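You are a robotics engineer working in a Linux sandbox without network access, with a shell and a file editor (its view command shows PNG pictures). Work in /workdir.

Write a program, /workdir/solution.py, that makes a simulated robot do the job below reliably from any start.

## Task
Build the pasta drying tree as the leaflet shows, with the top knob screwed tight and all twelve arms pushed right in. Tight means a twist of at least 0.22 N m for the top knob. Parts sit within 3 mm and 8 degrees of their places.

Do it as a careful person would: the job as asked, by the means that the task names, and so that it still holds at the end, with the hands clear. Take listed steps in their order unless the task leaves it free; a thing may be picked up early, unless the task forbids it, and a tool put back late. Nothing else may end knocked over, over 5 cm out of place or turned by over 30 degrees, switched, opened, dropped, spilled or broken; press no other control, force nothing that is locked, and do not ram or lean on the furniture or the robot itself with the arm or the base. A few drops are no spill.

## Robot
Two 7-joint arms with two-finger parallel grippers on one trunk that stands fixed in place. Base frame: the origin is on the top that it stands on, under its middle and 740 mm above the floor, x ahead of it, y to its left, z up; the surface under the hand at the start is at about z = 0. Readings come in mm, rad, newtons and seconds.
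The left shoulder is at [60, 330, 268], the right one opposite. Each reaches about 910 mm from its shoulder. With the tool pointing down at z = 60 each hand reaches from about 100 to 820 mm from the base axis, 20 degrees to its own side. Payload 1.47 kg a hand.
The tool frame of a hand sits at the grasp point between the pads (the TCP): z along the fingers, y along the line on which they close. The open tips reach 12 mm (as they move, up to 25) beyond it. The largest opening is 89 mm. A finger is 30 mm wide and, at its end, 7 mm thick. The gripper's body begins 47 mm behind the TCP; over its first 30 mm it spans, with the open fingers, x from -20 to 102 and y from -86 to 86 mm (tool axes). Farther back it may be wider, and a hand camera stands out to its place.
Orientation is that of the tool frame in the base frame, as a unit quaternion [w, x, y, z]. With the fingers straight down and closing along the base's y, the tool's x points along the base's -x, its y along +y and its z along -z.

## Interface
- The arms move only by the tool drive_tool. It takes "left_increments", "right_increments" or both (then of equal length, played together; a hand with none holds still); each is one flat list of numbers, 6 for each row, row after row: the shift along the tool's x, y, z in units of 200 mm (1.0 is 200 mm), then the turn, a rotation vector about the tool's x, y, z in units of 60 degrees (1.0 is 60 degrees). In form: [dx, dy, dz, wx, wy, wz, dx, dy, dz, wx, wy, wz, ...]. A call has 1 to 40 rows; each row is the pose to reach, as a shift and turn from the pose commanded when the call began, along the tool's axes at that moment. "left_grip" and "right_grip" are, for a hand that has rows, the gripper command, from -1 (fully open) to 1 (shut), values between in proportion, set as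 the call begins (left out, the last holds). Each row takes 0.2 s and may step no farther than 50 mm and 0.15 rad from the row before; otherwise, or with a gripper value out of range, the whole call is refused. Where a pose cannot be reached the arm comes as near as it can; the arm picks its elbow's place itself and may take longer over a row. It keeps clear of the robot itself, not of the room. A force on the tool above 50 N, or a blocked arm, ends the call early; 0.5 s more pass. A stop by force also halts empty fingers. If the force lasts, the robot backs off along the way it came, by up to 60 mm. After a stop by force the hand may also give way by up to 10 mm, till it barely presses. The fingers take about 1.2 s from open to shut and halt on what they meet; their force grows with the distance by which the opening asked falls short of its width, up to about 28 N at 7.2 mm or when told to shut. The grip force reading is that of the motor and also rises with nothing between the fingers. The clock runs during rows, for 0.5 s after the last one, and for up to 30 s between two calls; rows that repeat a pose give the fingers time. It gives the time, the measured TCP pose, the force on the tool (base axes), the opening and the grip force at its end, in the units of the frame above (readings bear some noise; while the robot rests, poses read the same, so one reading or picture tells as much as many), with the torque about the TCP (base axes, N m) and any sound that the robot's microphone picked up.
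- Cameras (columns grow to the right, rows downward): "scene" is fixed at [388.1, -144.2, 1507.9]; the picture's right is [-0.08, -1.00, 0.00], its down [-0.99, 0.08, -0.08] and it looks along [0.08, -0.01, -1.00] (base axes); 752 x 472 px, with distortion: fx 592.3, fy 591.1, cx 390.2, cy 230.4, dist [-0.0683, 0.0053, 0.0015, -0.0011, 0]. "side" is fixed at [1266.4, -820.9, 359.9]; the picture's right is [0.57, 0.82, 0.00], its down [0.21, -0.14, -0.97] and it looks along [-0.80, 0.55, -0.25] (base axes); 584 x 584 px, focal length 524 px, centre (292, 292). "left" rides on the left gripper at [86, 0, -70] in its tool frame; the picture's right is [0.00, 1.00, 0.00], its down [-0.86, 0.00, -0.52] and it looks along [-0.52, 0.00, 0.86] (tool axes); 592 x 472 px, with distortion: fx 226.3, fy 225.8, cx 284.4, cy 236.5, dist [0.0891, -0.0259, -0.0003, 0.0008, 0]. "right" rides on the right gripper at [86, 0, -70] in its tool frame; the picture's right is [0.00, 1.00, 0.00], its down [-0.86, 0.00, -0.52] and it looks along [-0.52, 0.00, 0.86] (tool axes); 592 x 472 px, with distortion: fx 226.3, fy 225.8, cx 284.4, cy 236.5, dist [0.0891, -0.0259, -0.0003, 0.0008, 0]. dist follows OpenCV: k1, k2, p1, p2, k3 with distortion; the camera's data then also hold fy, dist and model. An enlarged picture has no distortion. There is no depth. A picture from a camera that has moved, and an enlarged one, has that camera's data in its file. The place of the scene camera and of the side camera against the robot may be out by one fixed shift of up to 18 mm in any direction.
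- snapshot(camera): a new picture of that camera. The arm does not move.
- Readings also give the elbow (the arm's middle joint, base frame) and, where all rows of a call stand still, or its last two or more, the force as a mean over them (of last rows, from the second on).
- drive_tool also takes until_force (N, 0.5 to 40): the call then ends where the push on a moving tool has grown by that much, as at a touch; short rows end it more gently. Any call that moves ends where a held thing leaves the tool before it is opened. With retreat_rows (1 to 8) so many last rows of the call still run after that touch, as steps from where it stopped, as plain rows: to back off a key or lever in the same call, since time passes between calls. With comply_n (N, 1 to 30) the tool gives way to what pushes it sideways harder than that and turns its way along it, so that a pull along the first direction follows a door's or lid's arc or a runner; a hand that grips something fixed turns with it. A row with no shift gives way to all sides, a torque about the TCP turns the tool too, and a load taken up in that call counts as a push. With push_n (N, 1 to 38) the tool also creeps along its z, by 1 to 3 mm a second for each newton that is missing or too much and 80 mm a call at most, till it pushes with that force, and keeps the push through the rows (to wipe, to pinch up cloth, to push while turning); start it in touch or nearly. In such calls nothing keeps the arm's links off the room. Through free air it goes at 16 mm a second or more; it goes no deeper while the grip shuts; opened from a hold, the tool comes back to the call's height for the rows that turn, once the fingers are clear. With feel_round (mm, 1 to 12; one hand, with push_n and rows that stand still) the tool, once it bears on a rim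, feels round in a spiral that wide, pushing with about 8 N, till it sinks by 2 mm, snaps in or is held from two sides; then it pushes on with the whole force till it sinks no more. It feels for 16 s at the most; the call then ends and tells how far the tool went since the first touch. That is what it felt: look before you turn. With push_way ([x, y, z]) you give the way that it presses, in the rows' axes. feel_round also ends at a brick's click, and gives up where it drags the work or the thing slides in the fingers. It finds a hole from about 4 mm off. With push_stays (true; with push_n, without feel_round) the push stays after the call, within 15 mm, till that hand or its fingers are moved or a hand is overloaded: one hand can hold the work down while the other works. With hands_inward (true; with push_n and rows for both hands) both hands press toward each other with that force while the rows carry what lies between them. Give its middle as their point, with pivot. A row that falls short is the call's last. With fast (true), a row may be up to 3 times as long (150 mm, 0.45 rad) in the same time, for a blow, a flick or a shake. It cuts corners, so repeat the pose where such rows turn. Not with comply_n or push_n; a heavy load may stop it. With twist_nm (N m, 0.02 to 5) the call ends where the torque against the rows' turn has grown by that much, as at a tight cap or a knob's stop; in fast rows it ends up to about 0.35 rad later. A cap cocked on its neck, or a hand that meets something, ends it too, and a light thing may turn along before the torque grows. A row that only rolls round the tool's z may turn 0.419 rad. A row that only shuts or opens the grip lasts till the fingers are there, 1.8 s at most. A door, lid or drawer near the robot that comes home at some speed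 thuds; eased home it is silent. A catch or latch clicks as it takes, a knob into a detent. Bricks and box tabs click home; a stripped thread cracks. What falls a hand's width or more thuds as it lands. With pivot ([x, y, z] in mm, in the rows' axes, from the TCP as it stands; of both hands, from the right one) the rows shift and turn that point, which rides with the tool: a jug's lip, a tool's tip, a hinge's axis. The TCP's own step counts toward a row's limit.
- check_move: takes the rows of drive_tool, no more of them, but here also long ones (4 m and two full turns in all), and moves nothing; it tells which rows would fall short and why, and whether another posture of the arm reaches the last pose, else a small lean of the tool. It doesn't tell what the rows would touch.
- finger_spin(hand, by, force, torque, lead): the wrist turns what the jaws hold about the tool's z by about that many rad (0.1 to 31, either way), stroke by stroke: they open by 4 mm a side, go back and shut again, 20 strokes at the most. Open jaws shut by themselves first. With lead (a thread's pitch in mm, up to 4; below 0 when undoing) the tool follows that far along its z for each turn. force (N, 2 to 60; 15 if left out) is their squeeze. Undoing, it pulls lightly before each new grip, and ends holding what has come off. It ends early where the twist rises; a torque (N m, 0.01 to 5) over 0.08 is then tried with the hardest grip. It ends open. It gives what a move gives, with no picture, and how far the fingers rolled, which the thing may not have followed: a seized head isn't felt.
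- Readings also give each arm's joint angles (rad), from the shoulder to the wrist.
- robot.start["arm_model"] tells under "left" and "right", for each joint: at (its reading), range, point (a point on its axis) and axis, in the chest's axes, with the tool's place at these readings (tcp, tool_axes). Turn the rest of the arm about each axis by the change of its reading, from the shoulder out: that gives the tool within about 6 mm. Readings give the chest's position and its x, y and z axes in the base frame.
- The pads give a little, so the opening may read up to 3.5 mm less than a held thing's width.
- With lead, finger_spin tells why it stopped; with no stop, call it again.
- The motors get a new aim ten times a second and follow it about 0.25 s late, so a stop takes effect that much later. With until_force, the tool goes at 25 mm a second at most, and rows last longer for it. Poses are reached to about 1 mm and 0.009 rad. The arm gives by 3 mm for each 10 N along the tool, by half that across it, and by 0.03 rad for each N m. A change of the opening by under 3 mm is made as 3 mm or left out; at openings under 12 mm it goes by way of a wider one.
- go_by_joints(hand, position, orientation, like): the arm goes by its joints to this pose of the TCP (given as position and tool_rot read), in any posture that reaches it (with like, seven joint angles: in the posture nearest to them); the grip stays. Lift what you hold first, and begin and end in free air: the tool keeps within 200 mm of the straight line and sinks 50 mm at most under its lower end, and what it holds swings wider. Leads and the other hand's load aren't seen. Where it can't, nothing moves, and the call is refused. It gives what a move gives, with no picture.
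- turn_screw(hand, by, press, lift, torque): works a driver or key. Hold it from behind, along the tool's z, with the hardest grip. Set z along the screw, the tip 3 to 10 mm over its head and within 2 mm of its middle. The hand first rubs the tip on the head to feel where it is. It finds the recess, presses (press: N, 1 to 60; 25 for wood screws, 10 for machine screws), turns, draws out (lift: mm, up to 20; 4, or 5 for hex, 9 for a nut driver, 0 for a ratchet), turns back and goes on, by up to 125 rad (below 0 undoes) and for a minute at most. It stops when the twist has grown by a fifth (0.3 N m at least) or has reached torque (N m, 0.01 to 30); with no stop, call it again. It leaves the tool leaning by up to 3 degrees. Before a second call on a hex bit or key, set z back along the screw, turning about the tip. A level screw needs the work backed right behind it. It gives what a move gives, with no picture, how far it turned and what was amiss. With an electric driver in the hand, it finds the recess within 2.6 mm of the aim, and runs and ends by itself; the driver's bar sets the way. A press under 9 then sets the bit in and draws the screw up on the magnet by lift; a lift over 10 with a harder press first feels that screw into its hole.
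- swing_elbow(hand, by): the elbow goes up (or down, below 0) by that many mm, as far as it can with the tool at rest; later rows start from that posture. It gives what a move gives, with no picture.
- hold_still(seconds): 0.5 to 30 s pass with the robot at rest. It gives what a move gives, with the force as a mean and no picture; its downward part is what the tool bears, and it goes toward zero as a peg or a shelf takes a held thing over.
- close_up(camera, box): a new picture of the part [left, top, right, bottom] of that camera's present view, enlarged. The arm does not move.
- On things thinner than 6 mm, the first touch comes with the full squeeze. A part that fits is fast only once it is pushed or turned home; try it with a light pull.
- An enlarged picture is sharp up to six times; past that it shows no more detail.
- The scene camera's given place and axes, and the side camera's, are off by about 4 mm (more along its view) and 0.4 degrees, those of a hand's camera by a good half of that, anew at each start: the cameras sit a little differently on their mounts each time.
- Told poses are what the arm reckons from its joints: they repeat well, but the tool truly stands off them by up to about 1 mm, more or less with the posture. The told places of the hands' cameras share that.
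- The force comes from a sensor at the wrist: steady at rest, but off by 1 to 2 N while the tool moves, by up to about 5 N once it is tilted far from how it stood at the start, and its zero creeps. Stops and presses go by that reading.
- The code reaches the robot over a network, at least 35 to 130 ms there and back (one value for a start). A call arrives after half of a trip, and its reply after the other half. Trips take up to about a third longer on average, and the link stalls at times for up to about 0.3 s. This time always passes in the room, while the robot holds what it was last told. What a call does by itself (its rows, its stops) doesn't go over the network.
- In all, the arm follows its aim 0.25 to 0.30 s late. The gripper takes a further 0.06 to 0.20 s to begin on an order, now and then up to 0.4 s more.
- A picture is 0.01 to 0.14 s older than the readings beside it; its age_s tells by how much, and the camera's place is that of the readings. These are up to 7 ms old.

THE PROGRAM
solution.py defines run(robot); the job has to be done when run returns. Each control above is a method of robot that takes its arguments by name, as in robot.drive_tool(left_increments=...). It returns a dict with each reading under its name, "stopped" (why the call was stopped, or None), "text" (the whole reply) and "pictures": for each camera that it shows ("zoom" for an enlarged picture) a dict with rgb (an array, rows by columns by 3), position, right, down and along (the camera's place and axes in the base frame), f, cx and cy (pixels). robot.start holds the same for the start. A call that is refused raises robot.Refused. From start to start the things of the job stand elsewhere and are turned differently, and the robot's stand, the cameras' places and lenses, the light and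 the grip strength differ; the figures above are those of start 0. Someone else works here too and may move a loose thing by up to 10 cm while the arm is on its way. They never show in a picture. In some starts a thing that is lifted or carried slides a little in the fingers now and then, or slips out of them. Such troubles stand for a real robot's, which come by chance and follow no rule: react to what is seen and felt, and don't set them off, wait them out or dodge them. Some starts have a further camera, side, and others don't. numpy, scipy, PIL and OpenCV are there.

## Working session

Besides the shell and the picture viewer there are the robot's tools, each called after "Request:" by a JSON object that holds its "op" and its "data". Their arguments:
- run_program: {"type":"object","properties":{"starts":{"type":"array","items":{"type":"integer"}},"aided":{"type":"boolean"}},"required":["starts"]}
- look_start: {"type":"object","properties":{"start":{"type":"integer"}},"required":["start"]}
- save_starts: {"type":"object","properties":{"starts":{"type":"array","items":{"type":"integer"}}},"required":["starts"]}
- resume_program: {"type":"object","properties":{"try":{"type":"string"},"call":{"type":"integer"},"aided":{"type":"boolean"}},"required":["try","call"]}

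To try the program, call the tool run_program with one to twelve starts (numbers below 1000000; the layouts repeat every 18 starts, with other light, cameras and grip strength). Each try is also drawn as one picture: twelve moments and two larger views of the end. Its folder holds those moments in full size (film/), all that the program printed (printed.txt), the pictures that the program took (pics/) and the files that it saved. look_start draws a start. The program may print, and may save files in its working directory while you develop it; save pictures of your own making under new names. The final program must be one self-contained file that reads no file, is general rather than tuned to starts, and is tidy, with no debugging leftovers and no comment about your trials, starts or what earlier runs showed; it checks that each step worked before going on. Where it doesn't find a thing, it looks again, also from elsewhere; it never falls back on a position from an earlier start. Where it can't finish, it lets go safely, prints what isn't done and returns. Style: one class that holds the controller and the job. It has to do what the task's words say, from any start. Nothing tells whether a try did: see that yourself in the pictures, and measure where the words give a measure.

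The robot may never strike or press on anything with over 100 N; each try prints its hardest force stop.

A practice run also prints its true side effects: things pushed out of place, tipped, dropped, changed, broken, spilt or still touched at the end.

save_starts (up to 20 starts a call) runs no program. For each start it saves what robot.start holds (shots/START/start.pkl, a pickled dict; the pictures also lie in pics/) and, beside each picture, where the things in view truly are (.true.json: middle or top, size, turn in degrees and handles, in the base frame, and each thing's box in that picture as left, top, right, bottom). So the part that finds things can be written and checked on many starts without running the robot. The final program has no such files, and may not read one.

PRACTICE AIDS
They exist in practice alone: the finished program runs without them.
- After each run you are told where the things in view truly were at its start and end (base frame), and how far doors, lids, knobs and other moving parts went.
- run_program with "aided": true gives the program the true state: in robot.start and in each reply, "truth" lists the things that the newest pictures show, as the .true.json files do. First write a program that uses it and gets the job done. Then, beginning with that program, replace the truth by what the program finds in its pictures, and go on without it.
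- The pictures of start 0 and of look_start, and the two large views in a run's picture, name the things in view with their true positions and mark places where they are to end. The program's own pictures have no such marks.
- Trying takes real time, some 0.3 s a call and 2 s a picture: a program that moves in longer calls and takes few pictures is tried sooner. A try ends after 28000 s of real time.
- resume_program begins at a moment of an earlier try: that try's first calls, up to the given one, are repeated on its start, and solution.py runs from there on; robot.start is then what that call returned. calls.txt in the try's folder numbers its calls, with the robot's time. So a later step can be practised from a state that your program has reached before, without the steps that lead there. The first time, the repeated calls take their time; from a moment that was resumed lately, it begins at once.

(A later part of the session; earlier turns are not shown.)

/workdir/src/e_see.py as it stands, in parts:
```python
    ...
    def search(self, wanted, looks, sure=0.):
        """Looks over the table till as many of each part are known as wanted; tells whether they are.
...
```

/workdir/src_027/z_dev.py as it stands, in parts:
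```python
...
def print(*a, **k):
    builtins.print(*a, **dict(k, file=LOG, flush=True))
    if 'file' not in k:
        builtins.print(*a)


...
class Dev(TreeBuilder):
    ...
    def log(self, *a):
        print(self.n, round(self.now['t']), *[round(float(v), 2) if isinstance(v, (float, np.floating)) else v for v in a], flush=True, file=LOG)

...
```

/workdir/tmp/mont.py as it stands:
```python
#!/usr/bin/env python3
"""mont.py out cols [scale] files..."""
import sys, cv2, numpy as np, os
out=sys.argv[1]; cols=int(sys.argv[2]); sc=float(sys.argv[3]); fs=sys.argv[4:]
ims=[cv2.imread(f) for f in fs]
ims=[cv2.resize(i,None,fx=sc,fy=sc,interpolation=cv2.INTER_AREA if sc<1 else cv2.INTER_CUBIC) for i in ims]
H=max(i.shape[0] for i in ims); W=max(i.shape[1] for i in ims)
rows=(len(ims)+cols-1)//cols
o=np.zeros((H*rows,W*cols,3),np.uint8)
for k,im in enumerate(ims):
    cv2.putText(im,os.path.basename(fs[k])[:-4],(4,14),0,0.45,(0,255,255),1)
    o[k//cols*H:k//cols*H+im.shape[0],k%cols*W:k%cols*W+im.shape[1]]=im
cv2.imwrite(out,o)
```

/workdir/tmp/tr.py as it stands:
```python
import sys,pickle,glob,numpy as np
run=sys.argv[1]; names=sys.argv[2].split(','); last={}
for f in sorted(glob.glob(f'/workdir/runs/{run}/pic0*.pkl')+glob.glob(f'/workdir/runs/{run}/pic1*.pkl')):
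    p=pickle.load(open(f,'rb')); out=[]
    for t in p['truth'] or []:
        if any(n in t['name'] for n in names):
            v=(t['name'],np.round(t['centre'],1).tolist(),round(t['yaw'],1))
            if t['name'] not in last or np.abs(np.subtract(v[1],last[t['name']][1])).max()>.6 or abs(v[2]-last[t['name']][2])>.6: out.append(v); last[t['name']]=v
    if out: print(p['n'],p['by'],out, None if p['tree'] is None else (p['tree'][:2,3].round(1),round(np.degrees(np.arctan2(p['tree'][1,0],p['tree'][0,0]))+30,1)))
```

View /workdir/tmp/m.png

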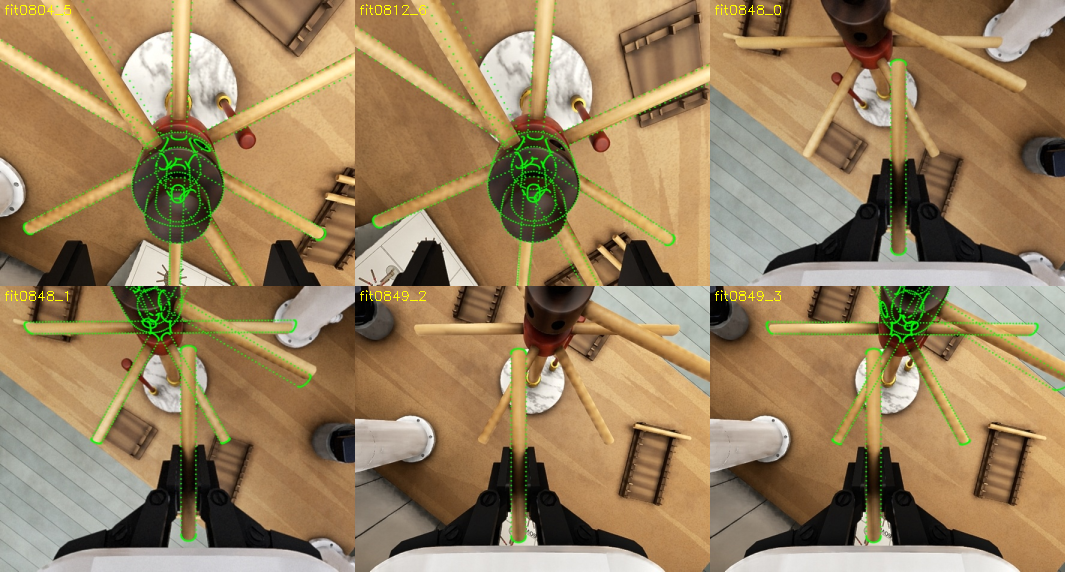

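```bash
cd /workdir; cat > tmp/pr.py <<'E'
"""pr.py run from to: one line for each press series: force; per row (sum of z, mean push)"""
import sys,re,numpy as np
run=sys.argv[1]; a,b=int(sys.argv[2]),int(sys.argv[3]); cur=None; rows=[]
def flush():
    global rows
    if rows and cur>0:
        z=np.array([r[1][2::3] for r in rows]); f=np.array([r[3][2::3] for r in rows]); k=f.mean(1)>1
        print(rows[0][0],'F',cur,' '.join(f'{zz.sum():.1f}:{ff.mean():.0f}' for zz,ff in zip(z[k],f[k])),'| end',z[-1],'side',np.delete(rows[-1][3],np.s_[2::3]))
    elif rows: print(rows[0][0],'   F',cur,'end',rows[-1][1][2::3],rows[-1][3][2::3])
    rows=[]
for l in open(f'/workdir/runs/{run}/log.txt'):
    m=re.match(r'(\d+) \d+ +(-?\d+) \[(.*?)\] \[(.*?)\] \[(.*?)\]',l); n=l.split()[0] if l.strip() else ''
    if n.isdigit(): last=int(n)
    if not a<=last<=b: continue
    if m:
        if int(m[2])!=cur: flush(); cur=int(m[2])
        rows.append((m[1],*[np.array(m[i].split(),float) for i in (3,4,5)]))
    else:
        flush()
        if re.search('==|Could|pressed|inspect|hold|locate|pair',l): print(re.sub(' +',' ',l.rstrip())[:150])
flush()
E
python3 tmp/pr.py 028_start72 300 930 | grep -v "locate\|== push"
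```

```text
302 504 hold left arm 0.94 0.93 [-0.12 0.03 0.84 0.37 0. -0. ] tip [-0.11 -0.38 0.84]
303 504 hold right arm 0.9 0.93 [-0.16 -0.19 1.02 -0.34 0.34 0. ] tip [0.21 0.18 0.55]
306 F 18 47.0:3 46.9:6 46.8:10 47.0:13 46.7:17 46.3:18 | end [24.9 21.4] side [ 1.9 -0.7  0.5  0.3]
316    F -3 end [21.6 24.3] [-2.7 -3. ]
319 F 30 46.1:2 45.9:6 45.7:10 45.7:13 45.6:16 45.1:19 44.1:21 40.5:21 36.4:20 33.1:20 29.8:20 28.4:22 25.7:22 23.2:22 | end [ 7.8 15.4] side [ 2.5 -0.2  2.1  0.2]
335    F 0 end [ 3.4 18.5] [-0.4 -0.3]
346 547 inspect left [19.36 -0.23 0.09] [0.7 0.93 0.53 0.7 ]
346 547 inspect right [22.31 2.42 1.53] [0.87 0.89 0.7 1. ]
349 F 4 -1.3:3 | end [-0.2 -1.1] side [-0.3 -0.2  0.2  0.5]
353 F 37 40.2:4 40.1:7 39.6:11 39.3:14 39.2:18 39.2:21 37.8:24 33.7:24 30.5:25 30.3:29 | end [18.7 11.6] side [-0.9  0.1  0.8 -0.5]
362 565 pressed [18.71 11.61] 30.33 [28.76 28.98]
362    F 0 end [15.8 15.8] [ 0.1 -0.2]
375 577 inspect left [22.07 -1.88 -0.6 ] [0.85 0.94 0.69 0.8 ]
375 577 inspect right [13.6 -0.1 1.58] [0.81 0.9 0.72 0.95]
378 F 4 -3.0:2 -3.1:4 | end [-1.2 -1.9] side [ 0.1 -0.1 -0.4 -0.5]
383 F 37 32.4:3 32.3:8 31.8:12 31.5:15 31.3:17 31.3:22 31.3:25 31.1:28 31.0:31 30.9:34 30.5:37 30.0:37 29.8:37 | end [22.3  7.5] side [-0.6 -0.1  0.8  0.1]
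395 600 pressed [22.3 7.54] 29.84 [36.18 38.25]
395    F 0 end [16.8 14.9] [ 0.  -0.2]
410 615 inspect left [20.48 0.48 -0.11] [0.86 0.92 0.62 0.65]
410 615 inspect right [13.82 -0.47 2.17] [0.79 0.91 0.87 0.95]
Could not push in 12 arms: two arms are not right in
411 616 pair 11 -107 0.81
421 624 inspect left [20.42 0.48 -0.23] [0.88 0.96 0.69 0.75]
421 624 inspect right [13.64 -0.55 2.23] [0.79 0.9 0.87 1. ]
424 F 4 -2.8:2 -3.3:4 | end [-1.1 -2.2] side [ 0.2  0.1 -0.5  0.1]
429 F 37 30.7:5 30.7:8 30.4:12 30.5:16 30.6:18 29.9:22 29.9:25 30.1:28 29.9:31 29.8:34 29.5:36 29.2:37 28.4:36 28.1:36 27.7:37 26.7:36 23.6:33 23.0:37 | end [14.2  8.8] side [-0.1 -1.3  0.2  0.1]
446 652 pressed [14.18 8.79] 22.97 [36.13 38.54]
446    F 0 end [10.6 14.7] [0.1 0.1]
456 663 pair 1 -47 1.32
493 720 hold left arm 0.92 0.9 [-1.13 -0.24 2.72 -0.01 1.35 0. ] tip [ 0.3 -0.23 0.84]
494 720 hold right arm 0.94 0.93 [ 0.75 0.01 0.89 0.47 -0.61 -0. ] tip [ 0.09 -0.49 1.73]
497 F 18 47.6:2 47.4:8 47.2:12 45.8:14 42.6:14 38.4:13 35.1:14 | end [18.3 16.8] side [ 0.4 -0.9  0.5 -0.6]
508    F -3 end [17.7 17.7] [-3.7 -2.9]
511 F 30 35.3:4 35.1:7 35.3:11 34.2:14 32.3:15 29.1:16 27.5:18 27.6:21 27.4:25 26.4:27 24.0:27 | end [12.7 11.3] side [-0.6 -0.6 -0.3 -1.2]
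524    F 0 end [12. 12.] [-1.3 -1.8]
538 765 inspect left [13.03 0.83 -0.41] [0.78 0.89 0.81 0.8 ]
538 765 inspect right [13.14 -0.76 -0.33] [0.83 0.91 0.79 1. ]
541 F 4 -2.8:5 | end [-2.  -0.8] side [ 0.1 -0.   0.3 -0.3]
546 F 37 23.4:4 23.1:9 22.9:13 22.5:16 22.3:21 22.2:25 22.2:30 22.2:32 22.0:38 | end [ 8.9 13.1] side [-0.1 -0.3 -0.4  0. ]
554 784 pressed [ 8.93 13.11] 22.03 [38.54 36.7 ]
554    F 0 end [10.8 12.9] [-0.1  0.3]
578 818 pair 9 -95 0.5
613 870 hold left arm 0.92 0.94 [-0.23 -0.14 0.98 0.27 -0.13 -0. ] tip [-0.37 -0.44 1.16]
614 870 hold right arm 0.88 0.94 [-0.15 0.23 1.58 0.35 -0.25 -0. ] tip [-0.42 -0.14 1.93]
617 F 18 46.0:3 45.8:7 45.6:11 45.7:14 42.9:15 39.6:15 37.1:15 | end [18.2 18.9] side [ 0.3 -1.2  0.6  1.5]
628    F -3 end [16.3 20.8] [-4.  -2.5]
631 F 30 36.9:4 36.8:8 36.6:11 36.1:15 35.9:17 35.8:21 35.7:24 34.8:27 31.9:27 29.2:27 25.5:28 23.7:28 | end [10.5 13.2] side [ 0.2 -0.3  0.3  0.2]
647    F 0 end [ 8.3 15.3] [-0.   0.3]
660 916 inspect left [13.78 0.79 -0.3 ] [0.84 0.84 0.82 0.75]
660 916 inspect right [14.17 -0.5 -1.18] [0.85 0.75 0.9 1. ]
663 F 4 -3.5:1 -3.9:4 | end [-1.  -2.9] side [ 0.1 -0.  -0.6  0.1]
668 F 37 24.3:5 23.8:9 23.6:13 23.7:17 23.8:21 23.5:25 22.9:28 22.6:32 22.6:36 | end [14.3  8.3] side [-0.3 -2.7 -0.1  0.3]
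676 934 pressed [14.28 8.29] 22.58 [36.04 36.72]
676    F 0 end [12.5 11.6] [0.9 0.1]
684 943 pair 10 -65 0.64
Could not push in 6 arms: the arm is not where it was
695 955 pair 10 -65 0.64
729 1008 hold left arm 0.9 0.92 [ 0.12 -0.12 1.31 0.08 -0.7 -0. ] tip [-0.57 -0.19 2.17]
730 1008 hold right arm 0.85 0.84 [ 0.63 -0.08 -0.38 -0.23 -0.57 0. ] tip [0.05 0.15 0.33]
733 F 18 58.4:2 58.5:6 57.7:11 57.8:16 57.7:16 57.6:20 | end [27.5 30.1] side [-2.5  2.  -1.7  0.7]
740    F -3 end [23.7 20.3] [-3.1 -2.9]
742 F 30 43.9:3 43.9:8 43.9:10 44.0:14 43.8:16 43.1:20 40.3:21 36.9:21 34.0:22 31.9:24 28.4:25 25.6:27 24.2:28 11.7:19 | end [7.  4.7] side [ 0.2 -2.6  0.4 -0.1]
758    F 0 end [7.2 4.2] [-0.6 -1. ]
769 1048 inspect left [21.02 2.1 2.26] [0.76 0.86 0.51 0.74]
769 1048 inspect right [13.02 1.81 2.45] [0.76 0.87 0.65 0.78]
772 F 4 -11.4:3 -11.8:5 | end [-6.3 -5.5] side [-0.1  0.2 -0.2  0.3]
780 F 37 22.8:4 22.4:8 22.2:13 21.5:17 21.4:22 21.4:26 21.4:30 21.3:34 21.5:37 | end [10.8 10.7] side [ 0.4 -1.5 -0.4 -1. ]
788 1070 pressed [10.85 10.66] 21.5 [37.39 37.06]
788    F 0 end [12.5 10.2] [0.6 0.9]
812 1102 pair 8 -97 0.52
848 1156 hold left arm 0.91 0.94 [ 0.68 -0.08 1.39 -0.12 -0.66 -0. ] tip [-0.05 0.04 2.3 ]
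849 1156 hold right arm 0.76 0.81 [-1.01 0.04 0.98 0.21 0.02 -0. ] tip [-0.98 -0.19 0.95]
852 F 18 57.5:5 57.5:9 57.7:13 57.9:18 | end [29.3 28.6] side [1.5 2.2 1.  0. ]
858    F -3 end [40.1 42.7] [-0.1 -0.3]
870 F 18 57.7:4 58.0:9 57.9:13 57.9:17 57.5:17 57.5:17 57.8:19 | end [29.6 28.2] side [-0.6  2.1 -0.8 -1.6]
879    F -3 end [38.1 41.4] [0.  0.4]
890 F 18 58.0:5 57.8:9 57.6:13 57.7:16 57.7:18 | end [29.9 27.8] side [-1.5  1.  -1.9 -0.1]
897    F -3 end [39.9 41.1] [-0.1  0. ]
909 F 18 57.9:4 57.9:8 57.7:11 57.5:16 57.7:17 | end [29.9 27.8] side [-1.2  3.  -1.6  1.7]
916    F -3 end [40.  42.1] [0.1 0.2]
927 F 18 58.2:2 57.9:5 | end [29.6 28.3] side [-0.2  0.2 -0.6 -0.8]
```

```bash
cd /workdir; for s in 75 82 85 87; do echo "#### $s"; n=$(grep -B1 -m1 "did not go into" runs/028_start$s/log.txt | head -1 | cut -d' ' -f1); python3 tmp/pr.py 028_start$s $((n-135)) $((n+70)) | grep -v "F -3\|== push" | cut -c1-170; python3 tmp/tr.py 028_start$s walnut,cherry | awk -v n=$n '$1>n-200 && $1<n+100' | cut -c1-220; done
```

```text
#### 75
801 1143 hold left arm 0.6 0.91 [-0.35 0.02 1.92 -0.26 -1.2 -0. ] tip [-1.67 0.31 3.55] SLID
801 1143 locate left [-0.46 0. -1.06] [-0.65 0.16 0.11] [0.9 0.05 0.67 0.82 0.68 0.77 0. 0.91]
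802 1143 hold right arm 0.8 0.86 [-0.05 0.13 1.13 0.1 -0.25 0. ] tip [-0.32 0.02 1.49]
802 1143 locate right [-0.12 -1.25 -1.57] [-0.11 0.6 -0.02] [0.87 0.64 0. 0.81 0.66 0.25 0.71 0.8 ]
805 F 18 57.6:1 53.2:2 53.3:7 53.1:11 53.0:15 53.2:19 | end [25.6 27.6] side [1.5 2.8 1.4 0.4]
827 F 18 53.1:3 53.0:8 53.0:14 52.9:18 | end [25.  27.9] side [ 1.1  1.7  1.4 -0.7]
848 F 18 53.1:2 52.9:7 52.8:11 52.7:16 52.6:18 | end [25.3 27.3] side [ 0.6  1.9  1.1 -0.5]
869 F 18 52.8:4 52.8:8 52.8:12 52.6:17 | end [25.  27.6] side [ 1.   2.2  0.5 -1.8]
889 F 18 52.5:4 52.4:9 52.4:12 52.2:16 51.9:18 52.2:18 | end [25.3 26.9] side [ 0.3  1.4  0.4 -1.5]
916 1269 hold right arm 0.78 0.86 [ 0.65 0.09 0.42 -0.19 -1.1 -0. ] tip [-0.56 0.3 1.96]
Could not push in 6 arms: an arm did not go into its hole
929 1291 pair 4 -87 1.26
944 1319 locate left [ 0.14 -0.33 -0.52] [ 0.24 0.25 -1.86] [0.86 0.55 0.72 0.47 0.34 0.74 0.8 ]
945 1319 hold right arm 0.84 0.9 [ 0.52 0.19 -0.15 -0.33 -1.03 0. ] tip [-0.5 0.52 1.11]
945 1319 locate right [ 0.21 -0.58 -1.15] [-0.3 1.16 -1.87] [0.93 0.48 0. 0.84 0.45 0.25 0.65 0.84]
952 F 18 42.4:2 42.3:7 42.3:12 41.9:15 41.6:18 | end [12.6 29. ] side [ 0.9 -0.6  1.6 -1.2]
973 F 18 42.3:2 42.1:7 42.1:10 42.0:15 42.1:19 | end [17.4 24.7] side [1.7 3.4 1.6 0. ]
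746 look [('cherry hub', [369.0, -272.0, 223.0], 63.0), ('walnut hub', [369.0, -272.0, 271.0], -118.0)] (array([ 368.3, -272.7]), np.float64(180.2))
916 check_hold [('cherry hub', [369.0, -272.0, 223.0], 61.0), ('walnut hub', [369.0, -272.0, 271.0], -120.0)] (array([ 369.2, -272.3]), np.float64(182.7))
#### 82
822 F 18 42.1:3 42.4:7 41.9:12 42.0:16 42.2:17 42.1:18 | end [25.2 16.9] side [ 1.   0.7  1.5 -0.2]
852 F 18 42.0:2 42.2:6 42.1:10 41.9:13 41.8:17 41.8:18 | end [25.6 16.2] side [ 1.2  0.9  1.1 -0.6]
886 F 18 41.8:2 41.9:6 41.8:10 41.7:14 41.4:17 41.4:18 | end [25.7 15.7] side [0.  1.5 0.7 0.1]
919 F 18 40.9:3 40.1:5 31.3:2 | end [14.7 11.5] side [-0.5 -0.2 -0.2  2.2]
955 1262 hold left arm 0.26 0.77 [-0.76 0.23 0.52 0.21 -3.02 -0. ] tip [-4.18 -0. 4.58] SLID
Could not push in 6 arms: an arm did not go into its hole
959 1269 pair 4 -100 1.65
974 1288 hold left arm 0.9 0.89 [ 0.25 -0.14 0.55 0.12 -0.52 -0. ] tip [-0.28 -0.26 1.2 ]
974 1288 locate left [-0.84 1.09 -0.54] [-0.12 -0.24 -1.86] [0.91 0.56 0.48 0.76 0. 0.15 0.48 0.9 ]
975 1288 locate right [-0.52 0.44 -0.68] [-0.16 0.34 -1.56] [0.85 0.72 0.66 0.85 0.7 0.7 0.5 ]
982 F 18 42.9:2 42.8:6 42.6:10 42.6:15 42.2:18 | end [30.6 11.6] side [ 1.3 -1.1  1.5 -1.9]
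1002 F 18 42.4:3 42.4:8 42.6:11 42.6:15 42.3:18 | end [25.8 16.5] side [ 1.8  0.3  2.1 -1.2]
955 check_hold [('cherry hub', [351.0, -289.0, 223.0], 48.0), ('walnut hub', [351.0, -289.0, 271.0], -12.0)] (array([ 350.8, -288.7]), np.float64(170.0))
#### 85
565 826 hold left arm 0.82 0.9 [-0.17 -0.07 1.4 -0.58 -0.79 -0. ] tip [-1.02 0.56 2.52]
565 826 locate left [-1.13 0.82 -0.24] [0.38 0.26 0.27] [1. 0. 0.89 0.7 0. 0.82]
566 826 hold right arm 0.85 0.91 [ 1.16 0.09 0.79 0.43 -1.25 -0. ] tip [-0.22 -0.39 2.5 ]
566 826 locate right [ 0.84 -0.58 -0.29] [-0.78 -0.98 -0.28] [0.85 0.95 0. 0. 0.92 0.85]
569 F 18 53.8:3 53.9:7 53.9:9 53.7:13 53.7:18 53.9:17 53.7:18 | end [29.5 24.2] side [-0.2  1.6  0.1  0.3]
591 F 18 53.6:2 53.7:7 53.5:10 53.5:15 53.3:17 | end [30.1 23.2] side [-0.4  0.6 -0.8  0.3]
611 F 18 53.5:3 53.3:8 53.1:11 53.1:16 53.2:17 | end [28.4 24.8] side [-0.5  0.4 -0.3 -1.3]
631 F 18 53.1:3 53.2:7 53.0:11 53.5:15 53.3:19 | end [29.1 24.2] side [-0.1  2.2  0.1 -0.6]
651 F 18 52.7:2 52.7:6 52.5:10 52.4:16 52.6:17 52.3:18 | end [28.1 24.2] side [-0.3 -0.6  0.4 -1.2]
678 942 hold left arm 0.64 0.72 [ 0.7 0.02 0.67 -0.28 -1.15 -0. ] tip [-0.55 0.32 2.27]
Could not push in 8 arms: an arm did not go into its hole
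689 955 pair 5 -92 0.71
705 978 hold left arm 0.98 0.97 [ 0.79 -0.15 1.18 -0.34 -0.42 -0. ] tip [0.38 0.18 1.69]
705 978 locate left [-1.13 1.21 -0.53] [0.27 0.65 1.7 ] [0.99 0. 0.83 0.51 0. 0.98]
706 978 locate right [-0.04 -0.49 0.23] [-0.76 0.02 0.43] [0.77 0.49 0.74 0.38 0.79]
713 F 18 43.7:4 43.7:7 43.6:11 43.5:15 43.4:18 | end [30.5 12.9] side [ 0.9 -0.1  0.8 -2.8]
732 F 18 43.6:2 43.5:3 43.7:7 43.7:12 43.6:16 | end [25.4 18.2] side [ 1.1  1.2  1.7 -1.1]
484 inspect_pair [('cherry hub', [393.0, -214.0, 223.0], 90.0), ('walnut hub', [393.0, -215.0, 271.0], -29.0)] (array([ 393.2, -214. ]), np.float64(88.6))
521 glance [('cherry hub', [393.0, -215.0, 223.0], 90.0)] (array([ 393.1, -214. ]), np.float64(89.7))
533 look [('cherry hub', [393.0, -215.0, 223.0], 148.0), ('walnut hub', [393.0, -215.0, 271.0], 29.0)] (array([ 392.6, -214.4]), np.float64(150.2))
678 check_hold [('cherry hub', [393.0, -215.0, 223.0], 150.0), ('walnut hub', [393.0, -215.0, 271.0], 31.0)] (array([ 392.8, -214.5]), np.float64(148.3))
#### 87
790 1164 hold left arm 0.83 0.84 [ 0.74 0.01 2.14 -0.47 -1.29 -0. ] tip [-0.68 0.53 3.89]
790 1164 locate left [-1.55 1.22 -0.74] [ 0.25 -0.49 0.25] [0.84 0.6 0.25 0.45 0.7 0.59 0. 0.83]
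791 1164 hold right arm 0.76 0.85 [ 0.08 -0.03 0.86 0.18 -1.3 -0. ] tip [-1.34 -0.23 2.67]
791 1164 locate right [ 0.43 0.18 -0.9 ] [ 0.03 0.19 -0.09] [0.86 0. 0.86 0.54 0.74 0.15 0.8 0.77]
794 F 18 58.8:2 58.9:5 58.6:10 58.5:14 58.7:18 | end [29.2 29.5] side [ 1.9  1.6  0.9 -0.9]
812 F 18 59.1:3 59.1:6 58.6:10 58.8:14 58.8:17 | end [29.1 29.7] side [-0.8  0.2 -1.1  0.2]
830 F 18 59.2:3 59.0:6 59.0:10 59.0:14 58.9:16 48.8:9 49.0:14 48.6:17 | end [23.3 25.3] side [ 0.1  1.2  0.1 -0.7]
852 F 18 48.6:3 48.7:8 48.6:11 48.4:14 48.4:18 | end [21.2 27.2] side [1.6 2.1 0.8 0.8]
876 F 18 48.5:3 48.4:7 48.3:12 48.2:14 48.0:18 | end [22.3 25.7] side [1.5 1.6 0.9 0.5]
916 1309 hold right arm 0.18 0.74 [-1.39 -1.69 7.59 -1.7 -1.69 -0. ] tip [-3.24 0.17 9.88] SLID
Could not push in 6 arms: an arm did not go into its hole
920 1317 pair 8 -85 0.66
Could not push in 6 arms: the right arm met something
933 1344 pair 8 -85 0.78
944 1361 locate left [-0.33 0.82 -0.47] [ 0.43 -0.17 1.82] [0.85 0.64 0.8 0.69 0.73 0.57 0.8 ]
945 1361 hold right arm 0.89 0.88 [ 0.07 -0.15 0.18 0.41 -0.45 -0. ] tip [-0.37 -0.55 0.74]
945 1361 locate right [ 1.26 0.45 -0.56] [0.42 0.7 2.24] [0.96 0. 0.75 0.34 0.85 0.15 0.79 0.88]
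952 F 18  | end [13.  32.9] side [ 0.1 -3.3  0.   0. ]
953 F 18  | end [13.  31.2] side [ 0.2 -3.2  0.2  0.1]
954 F 18 42.4:1 | end [13.3 29.1] side [ 0.1 -2.5  0.1 -0.5]
955 F 18 42.2:2 | end [14.1 28.1] side [-0.5 -2.5 -0.2 -0.6]
956 F 18 42.2:7 | end [13.1 29.1] side [ 0.4 -1.5  0.4 -1.7]
957 F 18 42.2:10 | end [12.6 29.6] side [ 0.6 -1.5  0.6 -1.4]
958 F 18 41.9:14 | end [12.3 29.6] side [ 0.7 -1.1  0.5 -1.4]
959 F 18 41.7:18 | end [11.  30.7] side [-0.  -0.9  0.2 -1.8]
973 F 18  | end [19.7 33.8] side [ 0.  -0.4  0.   0. ]
974 F 18  | end [19.1 33.2] side [ 0.2  0.3 -0.1  0. ]
975 F 18  | end [19.2 32.4] side [ 0.3  0.  -0.  -0.2]
976 F 18  | end [19.1 31.5] side [-0.3  0.   0.3 -0.2]
977 F 18  | end [18.5 30.6] side [ 0.3  0.   0.1 -0.1]
978 F 18  | end [19.4 30. ] side [ 0.7 -0.5 -0.   0.1]
979 F 18  | end [19.4 29.1] side [-0.4 -0.2  0.1  0. ]
980 F 18  | end [18.9 27.9] side [-0.2 -1.3 -0.   0. ]
981 F 18  | end [19.3 26.9] side [ 0.1 -0.9  0.2 -0.3]
982 F 18  | end [19.3 26.5] side [ 0.1 -0.8  0.2 -0.4]
983 F 18  | end [19.3 24.8] side [ 0.  -0.7  0.  -0.1]
984 F 18  | end [19.3 23.2] side [-0.1 -0.3 -0.1  0.1]
985 F 18 41.8:3 | end [18.3 23.5] side [ 0.5  0.5  0.5 -0.2]
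986 F 18 41.7:6 | end [17.2 24.5] side [ 0.5  0.3  0.6 -0.2]
987 F 18 42.0:11 | end [17.1 24.9] side [ 0.7  0.9  0.6 -1.1]
988 F 18 41.9:14 | end [16.6 25.3] side [ 0.8  1.1  0.5 -0.4]
725 look [('cherry hub', [441.0, -310.0, 223.0], -25.0), ('walnut hub', [441.0, -310.0, 271.0], 36.0)] (array([ 439.7, -310.4]), np.float64(33.7))
733 look [('cherry hub', [441.0, -311.0, 223.0], 5.0), ('walnut hub', [441.0, -311.0, 271.0], 67.0)] (array([ 440.8, -310.4]), np.float64(65.1))
916 check_hold [('cherry hub', [441.0, -310.0, 223.0], 7.0), ('walnut hub', [441.0, -311.0, 271.0], 69.0)] (array([ 439.8, -310.7]), np.float64(65.4))
```

```bash
cd /workdir; cat > tmp/t33.py <<'E'
import sys,re,glob; sys.path.insert(0,'/workdir/dev')
from dv import *
out=[]
for run in sorted(glob.glob('/workdir/runs/028_*')):
    L=open(run+'/log.txt').read().split('\n'); hole=None
    for i,l in enumerate(L):
        m=re.match(r'(\d+) \d+ face (\d+)',l)
        if not m: continue
        hole=int(m[2]); pics={}; series=[]; cur=None
        for k in L[i+1:]:
            if re.search('inspect|==|Could|put_away',k): break
            a=re.match(r'(\d+) \d+ +locate (\w+)',k)
            if a and not series: pics[a[2]]=int(a[1])
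            a=re.match(r'(\d+) \d+ +(-?\d+) \[(.*?)\] \[(.*?)\] \[(.*?)\]',k)
            if a:
                if int(a[2])!=cur: series.append([int(a[2])]); cur=int(a[2])
                series[-1][1:]=[np.array(a[3].split(),float),np.array(a[5].split(),float)]
        if len(series)>=2 and len(pics)==2: out.append(dict(run=run,hole=hole,pics=pics,series=series))
pickle.dump(out,open('/workdir/tmp/tries.pkl','wb'))
for o in out:
    S=o['series']; print(o['run'][-2:],o['pics']['left'],o['hole'],' | '.join(f"{a[1][2::3].sum():.0f} "+''.join('I' if f<-1.2 else '.' for f in b[2][2::3]) for a,b in zip(S[::2],S[1::2]) if a[0]==18))
E
python3 tmp/t33.py
```

```text
72 302 11 46 II
72 493 1 35 II
72 613 9 37 II
72 729 10 58 II
72 848 8 58 .. | 58 .. | 58 .. | 58 .. | 58 ..
72 1004 8 50 I. | 50 I. | 50 I. | 50 I. | 49 I.
72 1134 8 42 I. | 42 I. | 42 I. | 42 I. | 42 I.
72 1314 8 41 I. | 41 I. | 41 I. | 40 I. | 40 I.
72 1500 8 41 I. | 41 I. | 40 I. | 41 I. | 40 I.
72 1671 8 41 I. | 41 I. | 41 I. | 41 I. | 40 I.
72 1848 8 41 I. | 41 I. | 41 I. | 41 I. | 41 I.
75 334 11 45 II
75 457 1 44 .I | 44 .I | 38 II
75 660 3 37 II
75 801 4 53 I. | 53 I. | 53 I. | 53 I. | 52 I.
75 944 4 42 I. | 42 I. | 28 I. | 42 I. | 41 I.
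75 1123 4 42 I. | 42 I. | 26 I. | 42 I. | 42 I.
75 1318 4 42 I. | 42 I. | 27 I. | 42 I. | 42 I.
75 1487 4 41 I. | 41 I. | 27 .. | 41 I. | 41 I.
75 1677 4 41 I. | 41 I. | 27 I. | 42 .. | 41 ..
75 1838 4 28 .. | 42 .. | 27 .. | 27 .. | 27 ..
76 359 9 50 I. | 50 II
76 514 11 58 .. | 43 .I | 36 II
76 704 1 37 II
76 829 2 50 I. | 44 II
76 1008 0 38 II
76 1174 10 47 II
78 309 3 38 II
78 432 1 38 II
78 546 11 36 II
78 648 0 46 II
78 788 10 44 II
80 394 1 47 II
80 538 11 36 II
80 662 9 46 II
80 826 10 44 .I | 43 .I | 32 II
80 1057 8 45 II
82 292 1 46 II
82 461 3 37 II
82 647 5 42 .I | 33 II
82 789 4 42 .I | 42 .I | 42 .I | 41 .I | 26 .I
82 974 4 42 .I | 42 .I | 27 .I | 42 .I | 42 .I
82 1147 4 43 .I | 43 .I | 28 .I | 43 .I | 42 .I
82 1317 4 42 .I | 42 .I | 28 .I | 42 .I | 42 .I
82 1485 4 43 .I | 43 .I | 42 .I | 42 .I | 27 .I
82 1661 4 41 .I | 41 .I | 40 .I | 41 .I | 40 .I
82 1847 4 42 .I | 43 .I | 27 .I | 43 .I | 42 .I
83 513 3 37 II
83 629 5 37 II
83 767 7 47 .I | 44 .I | 34 II
83 992 6 37 II
83 1116 8 47 II
83 1271 10 47 II
85 315 9 37 II
85 446 7 46 II
85 565 5 54 .I | 53 .I | 53 .I | 53 .I | 52 .I
85 705 5 43 .I | 44 .I | 28 II
85 898 6 37 II
85 1053 4 38 II
86 321 1 46 II
86 448 11 37 II
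86 590 9 46 II
86 729 10 46 II
86 873 8 46 II
87 285 1 43 .I | 43 .I | 27 II
87 478 11 36 II
87 645 9 37 II
87 790 8 59 .. | 59 .. | 49 I. | 48 I. | 48 I.
87 944 8 42 I. | 42 I. | 41 I. | 41 I. | 40 I.
87 1110 8 41 I. | 41 I. | 41 I. | 41 I. | 28 II
87 1402 6 47 II
87 1621 4 52 I. | 48 I. | 45 I. | 43 I. | 43 I.
87 1811 4 45 I. | 45 I. | 45 I. | 45 I. | 45 I.
87 1993 4 44 I. | 44 I. | 44 I. | 43 I. | 44 I.
87 2173 4 27 I. | 41 I. | 40 I. | 41 I. | 40 I.
```

```bash
cd /workdir; grep -E "^(9[01][0-9]|92[0-9]|93[0-9]|94[0-9]) " runs/028_start82/log.txt | awk '$1>=905' | sed 's/  */ /g;s/\[ /[/g' | cut -c1-150; python3 tmp/mont.py tmp/m.png 3 .8 runs/028_start82/fit0789* runs/028_start82/fit0790* runs/028_start82/fit0955*
```

```text
905 1210 18 [-1.6 -1.2 25.7 -0.3 0.2 15.7] [-0.4 0.2 -0.3 -0.3 -0. 0.2] [0. 1.5 18.2 0.7 0.1 17.1]
905 1210 -3 [-1.6 -1.2 25.7 -0.3 0.2 15.7] [-0.4 0.2 -0.3 -0.3 -0. 0.2] [0. 1.5 18.2 0.7 0.1 17.1]
906 1211 -3 [0.9 -0.9 25.4 -1.3 0.2 15.6] [0.3 -0.1 0.2 0.5 0.5 -0.2] [-1.7 -1.1 10.1 -1. 2.2 9.8]
907 1212 -3 [3. 0.3 24.9 -0.6 0.3 16.5] [0.2 -0.1 -0.1 0.8 0.4 -0.4] [-1.4 -0.9 4.3 -1.2 1.5 3.5]
908 1213 -3 [4.9 2.3 25.8 0.2 -0.2 18.5] [0.7 -0.6 -0.1 0.3 -0.2 0. ] [0.2 -0.4 -0. 0.4 2.1 -1.4]
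909 1214 -3 [2.4 0.8 27.3 0.7 -0.7 19.5] [0.2 -0.6 0.1 0.2 -0.2 0. ] [0.3 -0.3 0. -0.1 1.3 -1.6]
910 1215 -3 [1.2 0.5 28.7 -0.3 -0.8 20. ] [0.3 -0.1 0.2 -0.2 0.2 0.2] [0.2 -0.2 -0.1 0.2 -0.3 -1.2]
911 1216 -3 [0.6 0.2 30.1 -0.7 -1. 20.9] [0.1 -0.2 -0.3 -0.4 0.3 0.1] [-0.2 -0.3 -0.3 0.4 -2.1 -2.6]
912 1217 -3 [-0.4 -0. 31.6 0.3 -0.5 21.3] [-0. 0.2 0. -0.1 -0.2 -0.3] [0.2 -0.1 -0.3 0.4 -1.5 -2.6]
913 1218 -3 [-0.6 -0.4 33.3 0.4 -0.4 21.5] [-0. 0.2 0. -0. -0.2 -0.1] [0.2 -0.2 -0.3 0.3 -1.6 -2.5]
914 1219 -3 [0.5 -0.5 35.1 0.4 -0.2 21.5] [-0. 0.2 0. -0. -0.2 -0.1] [-0.1 -0.2 -0.3 -0.1 -1.4 -2.2]
915 1220 -3 [-0.4 -0.3 36.6 -0.1 -0. 21.8] [-0. 0.2 0. -0.2 0.3 -0.1] [0.1 -0.1 -0.4 0.1 -2. -2.5]
916 1221 -3 [0.4 0.6 37.9 0.3 0.4 22.3] [-0. -0.4 -0.1 0.1 0.1 0.1] [-0. -0.2 -0.2 -0.2 -0.3 -3.1]
917 1222 -3 [-1. 0.2 39.7 0.1 0.5 22.2] [-0. 0.4 -0.1 0.1 -0.1 0.2] [-0. -0.2 -0.1 0.4 0. -2.8]
919 1224 18 [1.1 -1.1 33.4 0.1 0.4 22.2] [-0.2 -0.4 0.2 0.1 -0.1 0.2] [0. 0. 0. 0.3 -0.1 -2.7]
920 1225 18 [0.4 -0.2 32.3 0.1 0.4 22.2] [-0.2 -0.4 0.2 0.1 -0.1 0.2] [0.1 -0.1 -0. 0.2 0. -3.1]
921 1226 18 [-0.2 0.9 31. -0.1 0.4 21.8] [0.3 0.3 -0. 0. -0. -0.2] [0. -0.6 0. 0.7 0.6 -2.5]
922 1227 18 [-0.2 0.9 31. -0. 0.5 21.7] [0.3 0.3 -0. 0.1 -0.1 -0.1] [0. -0.6 0. 0.7 0.8 -2.5]
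923 1228 18 [0.3 -1.1 30.2 -0.5 0.3 22.1] [-0.2 -0.4 0.2 0.1 0.4 -0. ] [0.1 -0.2 -0. 0. 0.9 -2.7]
924 1229 18 [1.1 -0.3 28.6 -0.5 0.4 22.2] [-0.2 -0.4 0.2 0.2 0. 0. ] [0.1 0. -0. 0.2 0.1 -3.1]
925 1230 18 [0.2 0.4 28.7 -0.1 0.4 22.4] [0.3 0.1 -0.1 0.2 -0. 0.1] [0.2 -0.2 0.1 0.2 0.9 -3.3]
926 1231 18 [-0.3 0.4 28. -0. 0.2 21.8] [0.3 0.1 -0.1 -0.2 0. -0. ] [0.2 -0.1 0.1 0.6 1.5 -2.8]
927 1232 18 [-0.5 -0.5 28.1 0.2 0.1 22.2] [-0.2 0.2 0.2 0. 0.1 -0.1] [0.3 -0.1 -0.1 0.1 2.5 -2.9]
928 1233 18 [-1.1 -0.5 27. -0.3 -0.6 22.2] [-0.2 0.2 0.2 -0.2 -0. -0.1] [0.3 0.1 0. 0.1 1.2 -3.2]
929 1234 18 [1. -0.2 26.5 -0.3 -0.9 22.3] [0. -0.4 -0.5 -0.1 0.1 -0.1] [0.3 0.2 0.1 -0.2 0.4 -3. ]
930 1235 18 [-0.7 0.5 25.8 -0.3 -0.6 22.3] [-0.2 0.2 0.2 0. 0.1 -0.1] [0.3 -0.1 0.1 -0.2 0. -2.8]
931 1236 18 [1.2 -0.2 25.1 0.2 -0.3 20.7] [0.2 -0.2 -0.1 -0.2 -0.5 0.3] [0.2 0. -0.2 -0.3 -1.9 -1.3]
932 1237 18 [-0.5 0.5 23.4 1.3 -0.6 20.4] [0.1 0.1 -0. -0.3 -0.1 0. ] [0.3 0. 0. 0.2 -1. -1.5]
933 1238 18 [-0.5 0.6 23.5 1.1 -0.4 20.3] [0.1 0.1 -0. -0.2 -0.2 -0.1] [0.4 0. -0.1 0.3 -1. -1.4]
934 1239 18 [-0.3 -1.4 22.1 -1. 0. 18.5] [-0.4 0.2 0.2 -0.1 0.2 0.1] [0.4 -0.4 0.5 0.4 -2.6 0.1]
935 1240 18 [-0.1 -1.2 22.9 -0.4 0.8 18. ] [-0.3 -0.2 0.1 0.1 0.3 -0. ] [0. -2.1 2.5 -0. -1. 2.7]
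936 1241 18 [-0.5 -0.9 22.1 -0.2 0.8 18. ] [-0.4 -0. -0.1 -0. 0.2 0.1] [-0.1 -2.1 4.9 0.3 -0.8 4.9]
937 1242 18 [0.1 1.1 17.8 -0.2 1.1 13.5] [0.3 0. -0.1 0.6 0.1 0.2] [-0.6 -1.7 1.1 -0.5 2. 2. ]
938 1243 18 [0.4 1.6 14.7 -0.6 0.9 11.5] [0.4 0.1 -0.2 0.2 0.3 0.1] [-0.5 -0.2 -0. -0.2 2.2 0.8]
938 1243 -3 [0.4 1.6 14.7 -0.6 0.9 11.5] [0.4 0.1 -0.2 0.2 0.3 0.1] [-0.5 -0.2 -0. -0.2 2.2 0.8]
939 1244 -3 [0.4 1. 15.9 0.1 0. 13.4] [0.2 -0.2 0.1 0.2 -0.1 -0.2] [-0.9 1.3 -0.9 -0.7 2.8 -0.4]
940 1245 -3 [0.6 0.8 17.1 0.3 -0.5 14.8] [0.4 -0.3 0. 0. -0.3 -0.2] [-0. 2.3 -1.4 0.1 0. -2.5]
941 1246 -3 [0.1 -0.2 18.2 0.4 -0.6 15.1] [-0. 0.2 -0. -0.3 -0.2 -0. ] [0.1 1.3 -0.6 0.4 1. -1.3]
942 1247 -3 [0.1 -0.4 19.5 -0.2 -0.7 16.4] [-0.1 0.1 -0.1 -0.2 0. -0. ] [0.7 0.5 -0.7 0.7 -0.3 -1.1]
943 1248 -3 [-0.4 -0.3 21.1 0.1 -0.9 16.8] [-0.3 0.1 -0.1 -0.2 0. -0. ] [0.5 0.2 -0.4 0.2 -0.3 -1.3]
944 1249 -3 [-0.1 -0.5 21.7 -0.4 -0.9 18. ] [-0.3 0.1 -0.1 -0.4 0.2 0. ] [0. 0.3 -0.3 0.4 -1.9 -1.8]
945 1250 -3 [0.3 -0.8 24.7 0. -0.6 18.6] [-0.3 -0.3 -0.1 -0. 0.1 0.1] [0.1 -0.2 -0.1 0.2 -2.4 -0.8]
946 1251 -3 [-0.5 0.4 25.7 -0.3 0. 20. ] [0.5 0.2 0.1 -0. 0.1 0.1] [-0. -0.5 -0.2 0.2 -3. -1.2]
947 1252 -3 [0.5 0.1 27.5 0.2 0.3 20.4] [-0.3 -0.3 -0.1 0.2 0.1 0.1] [-0. -0.2 -0.1 -0.1 -1.1 -1.5]
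948 1253 -3 [-0.5 0.1 29.1 0.2 0.4 21.2] [-0. 0.3 0.3 0.2 -0.4 0.2] [-0.1 -0.2 0. 0.1 -0.4 -2.7]
```

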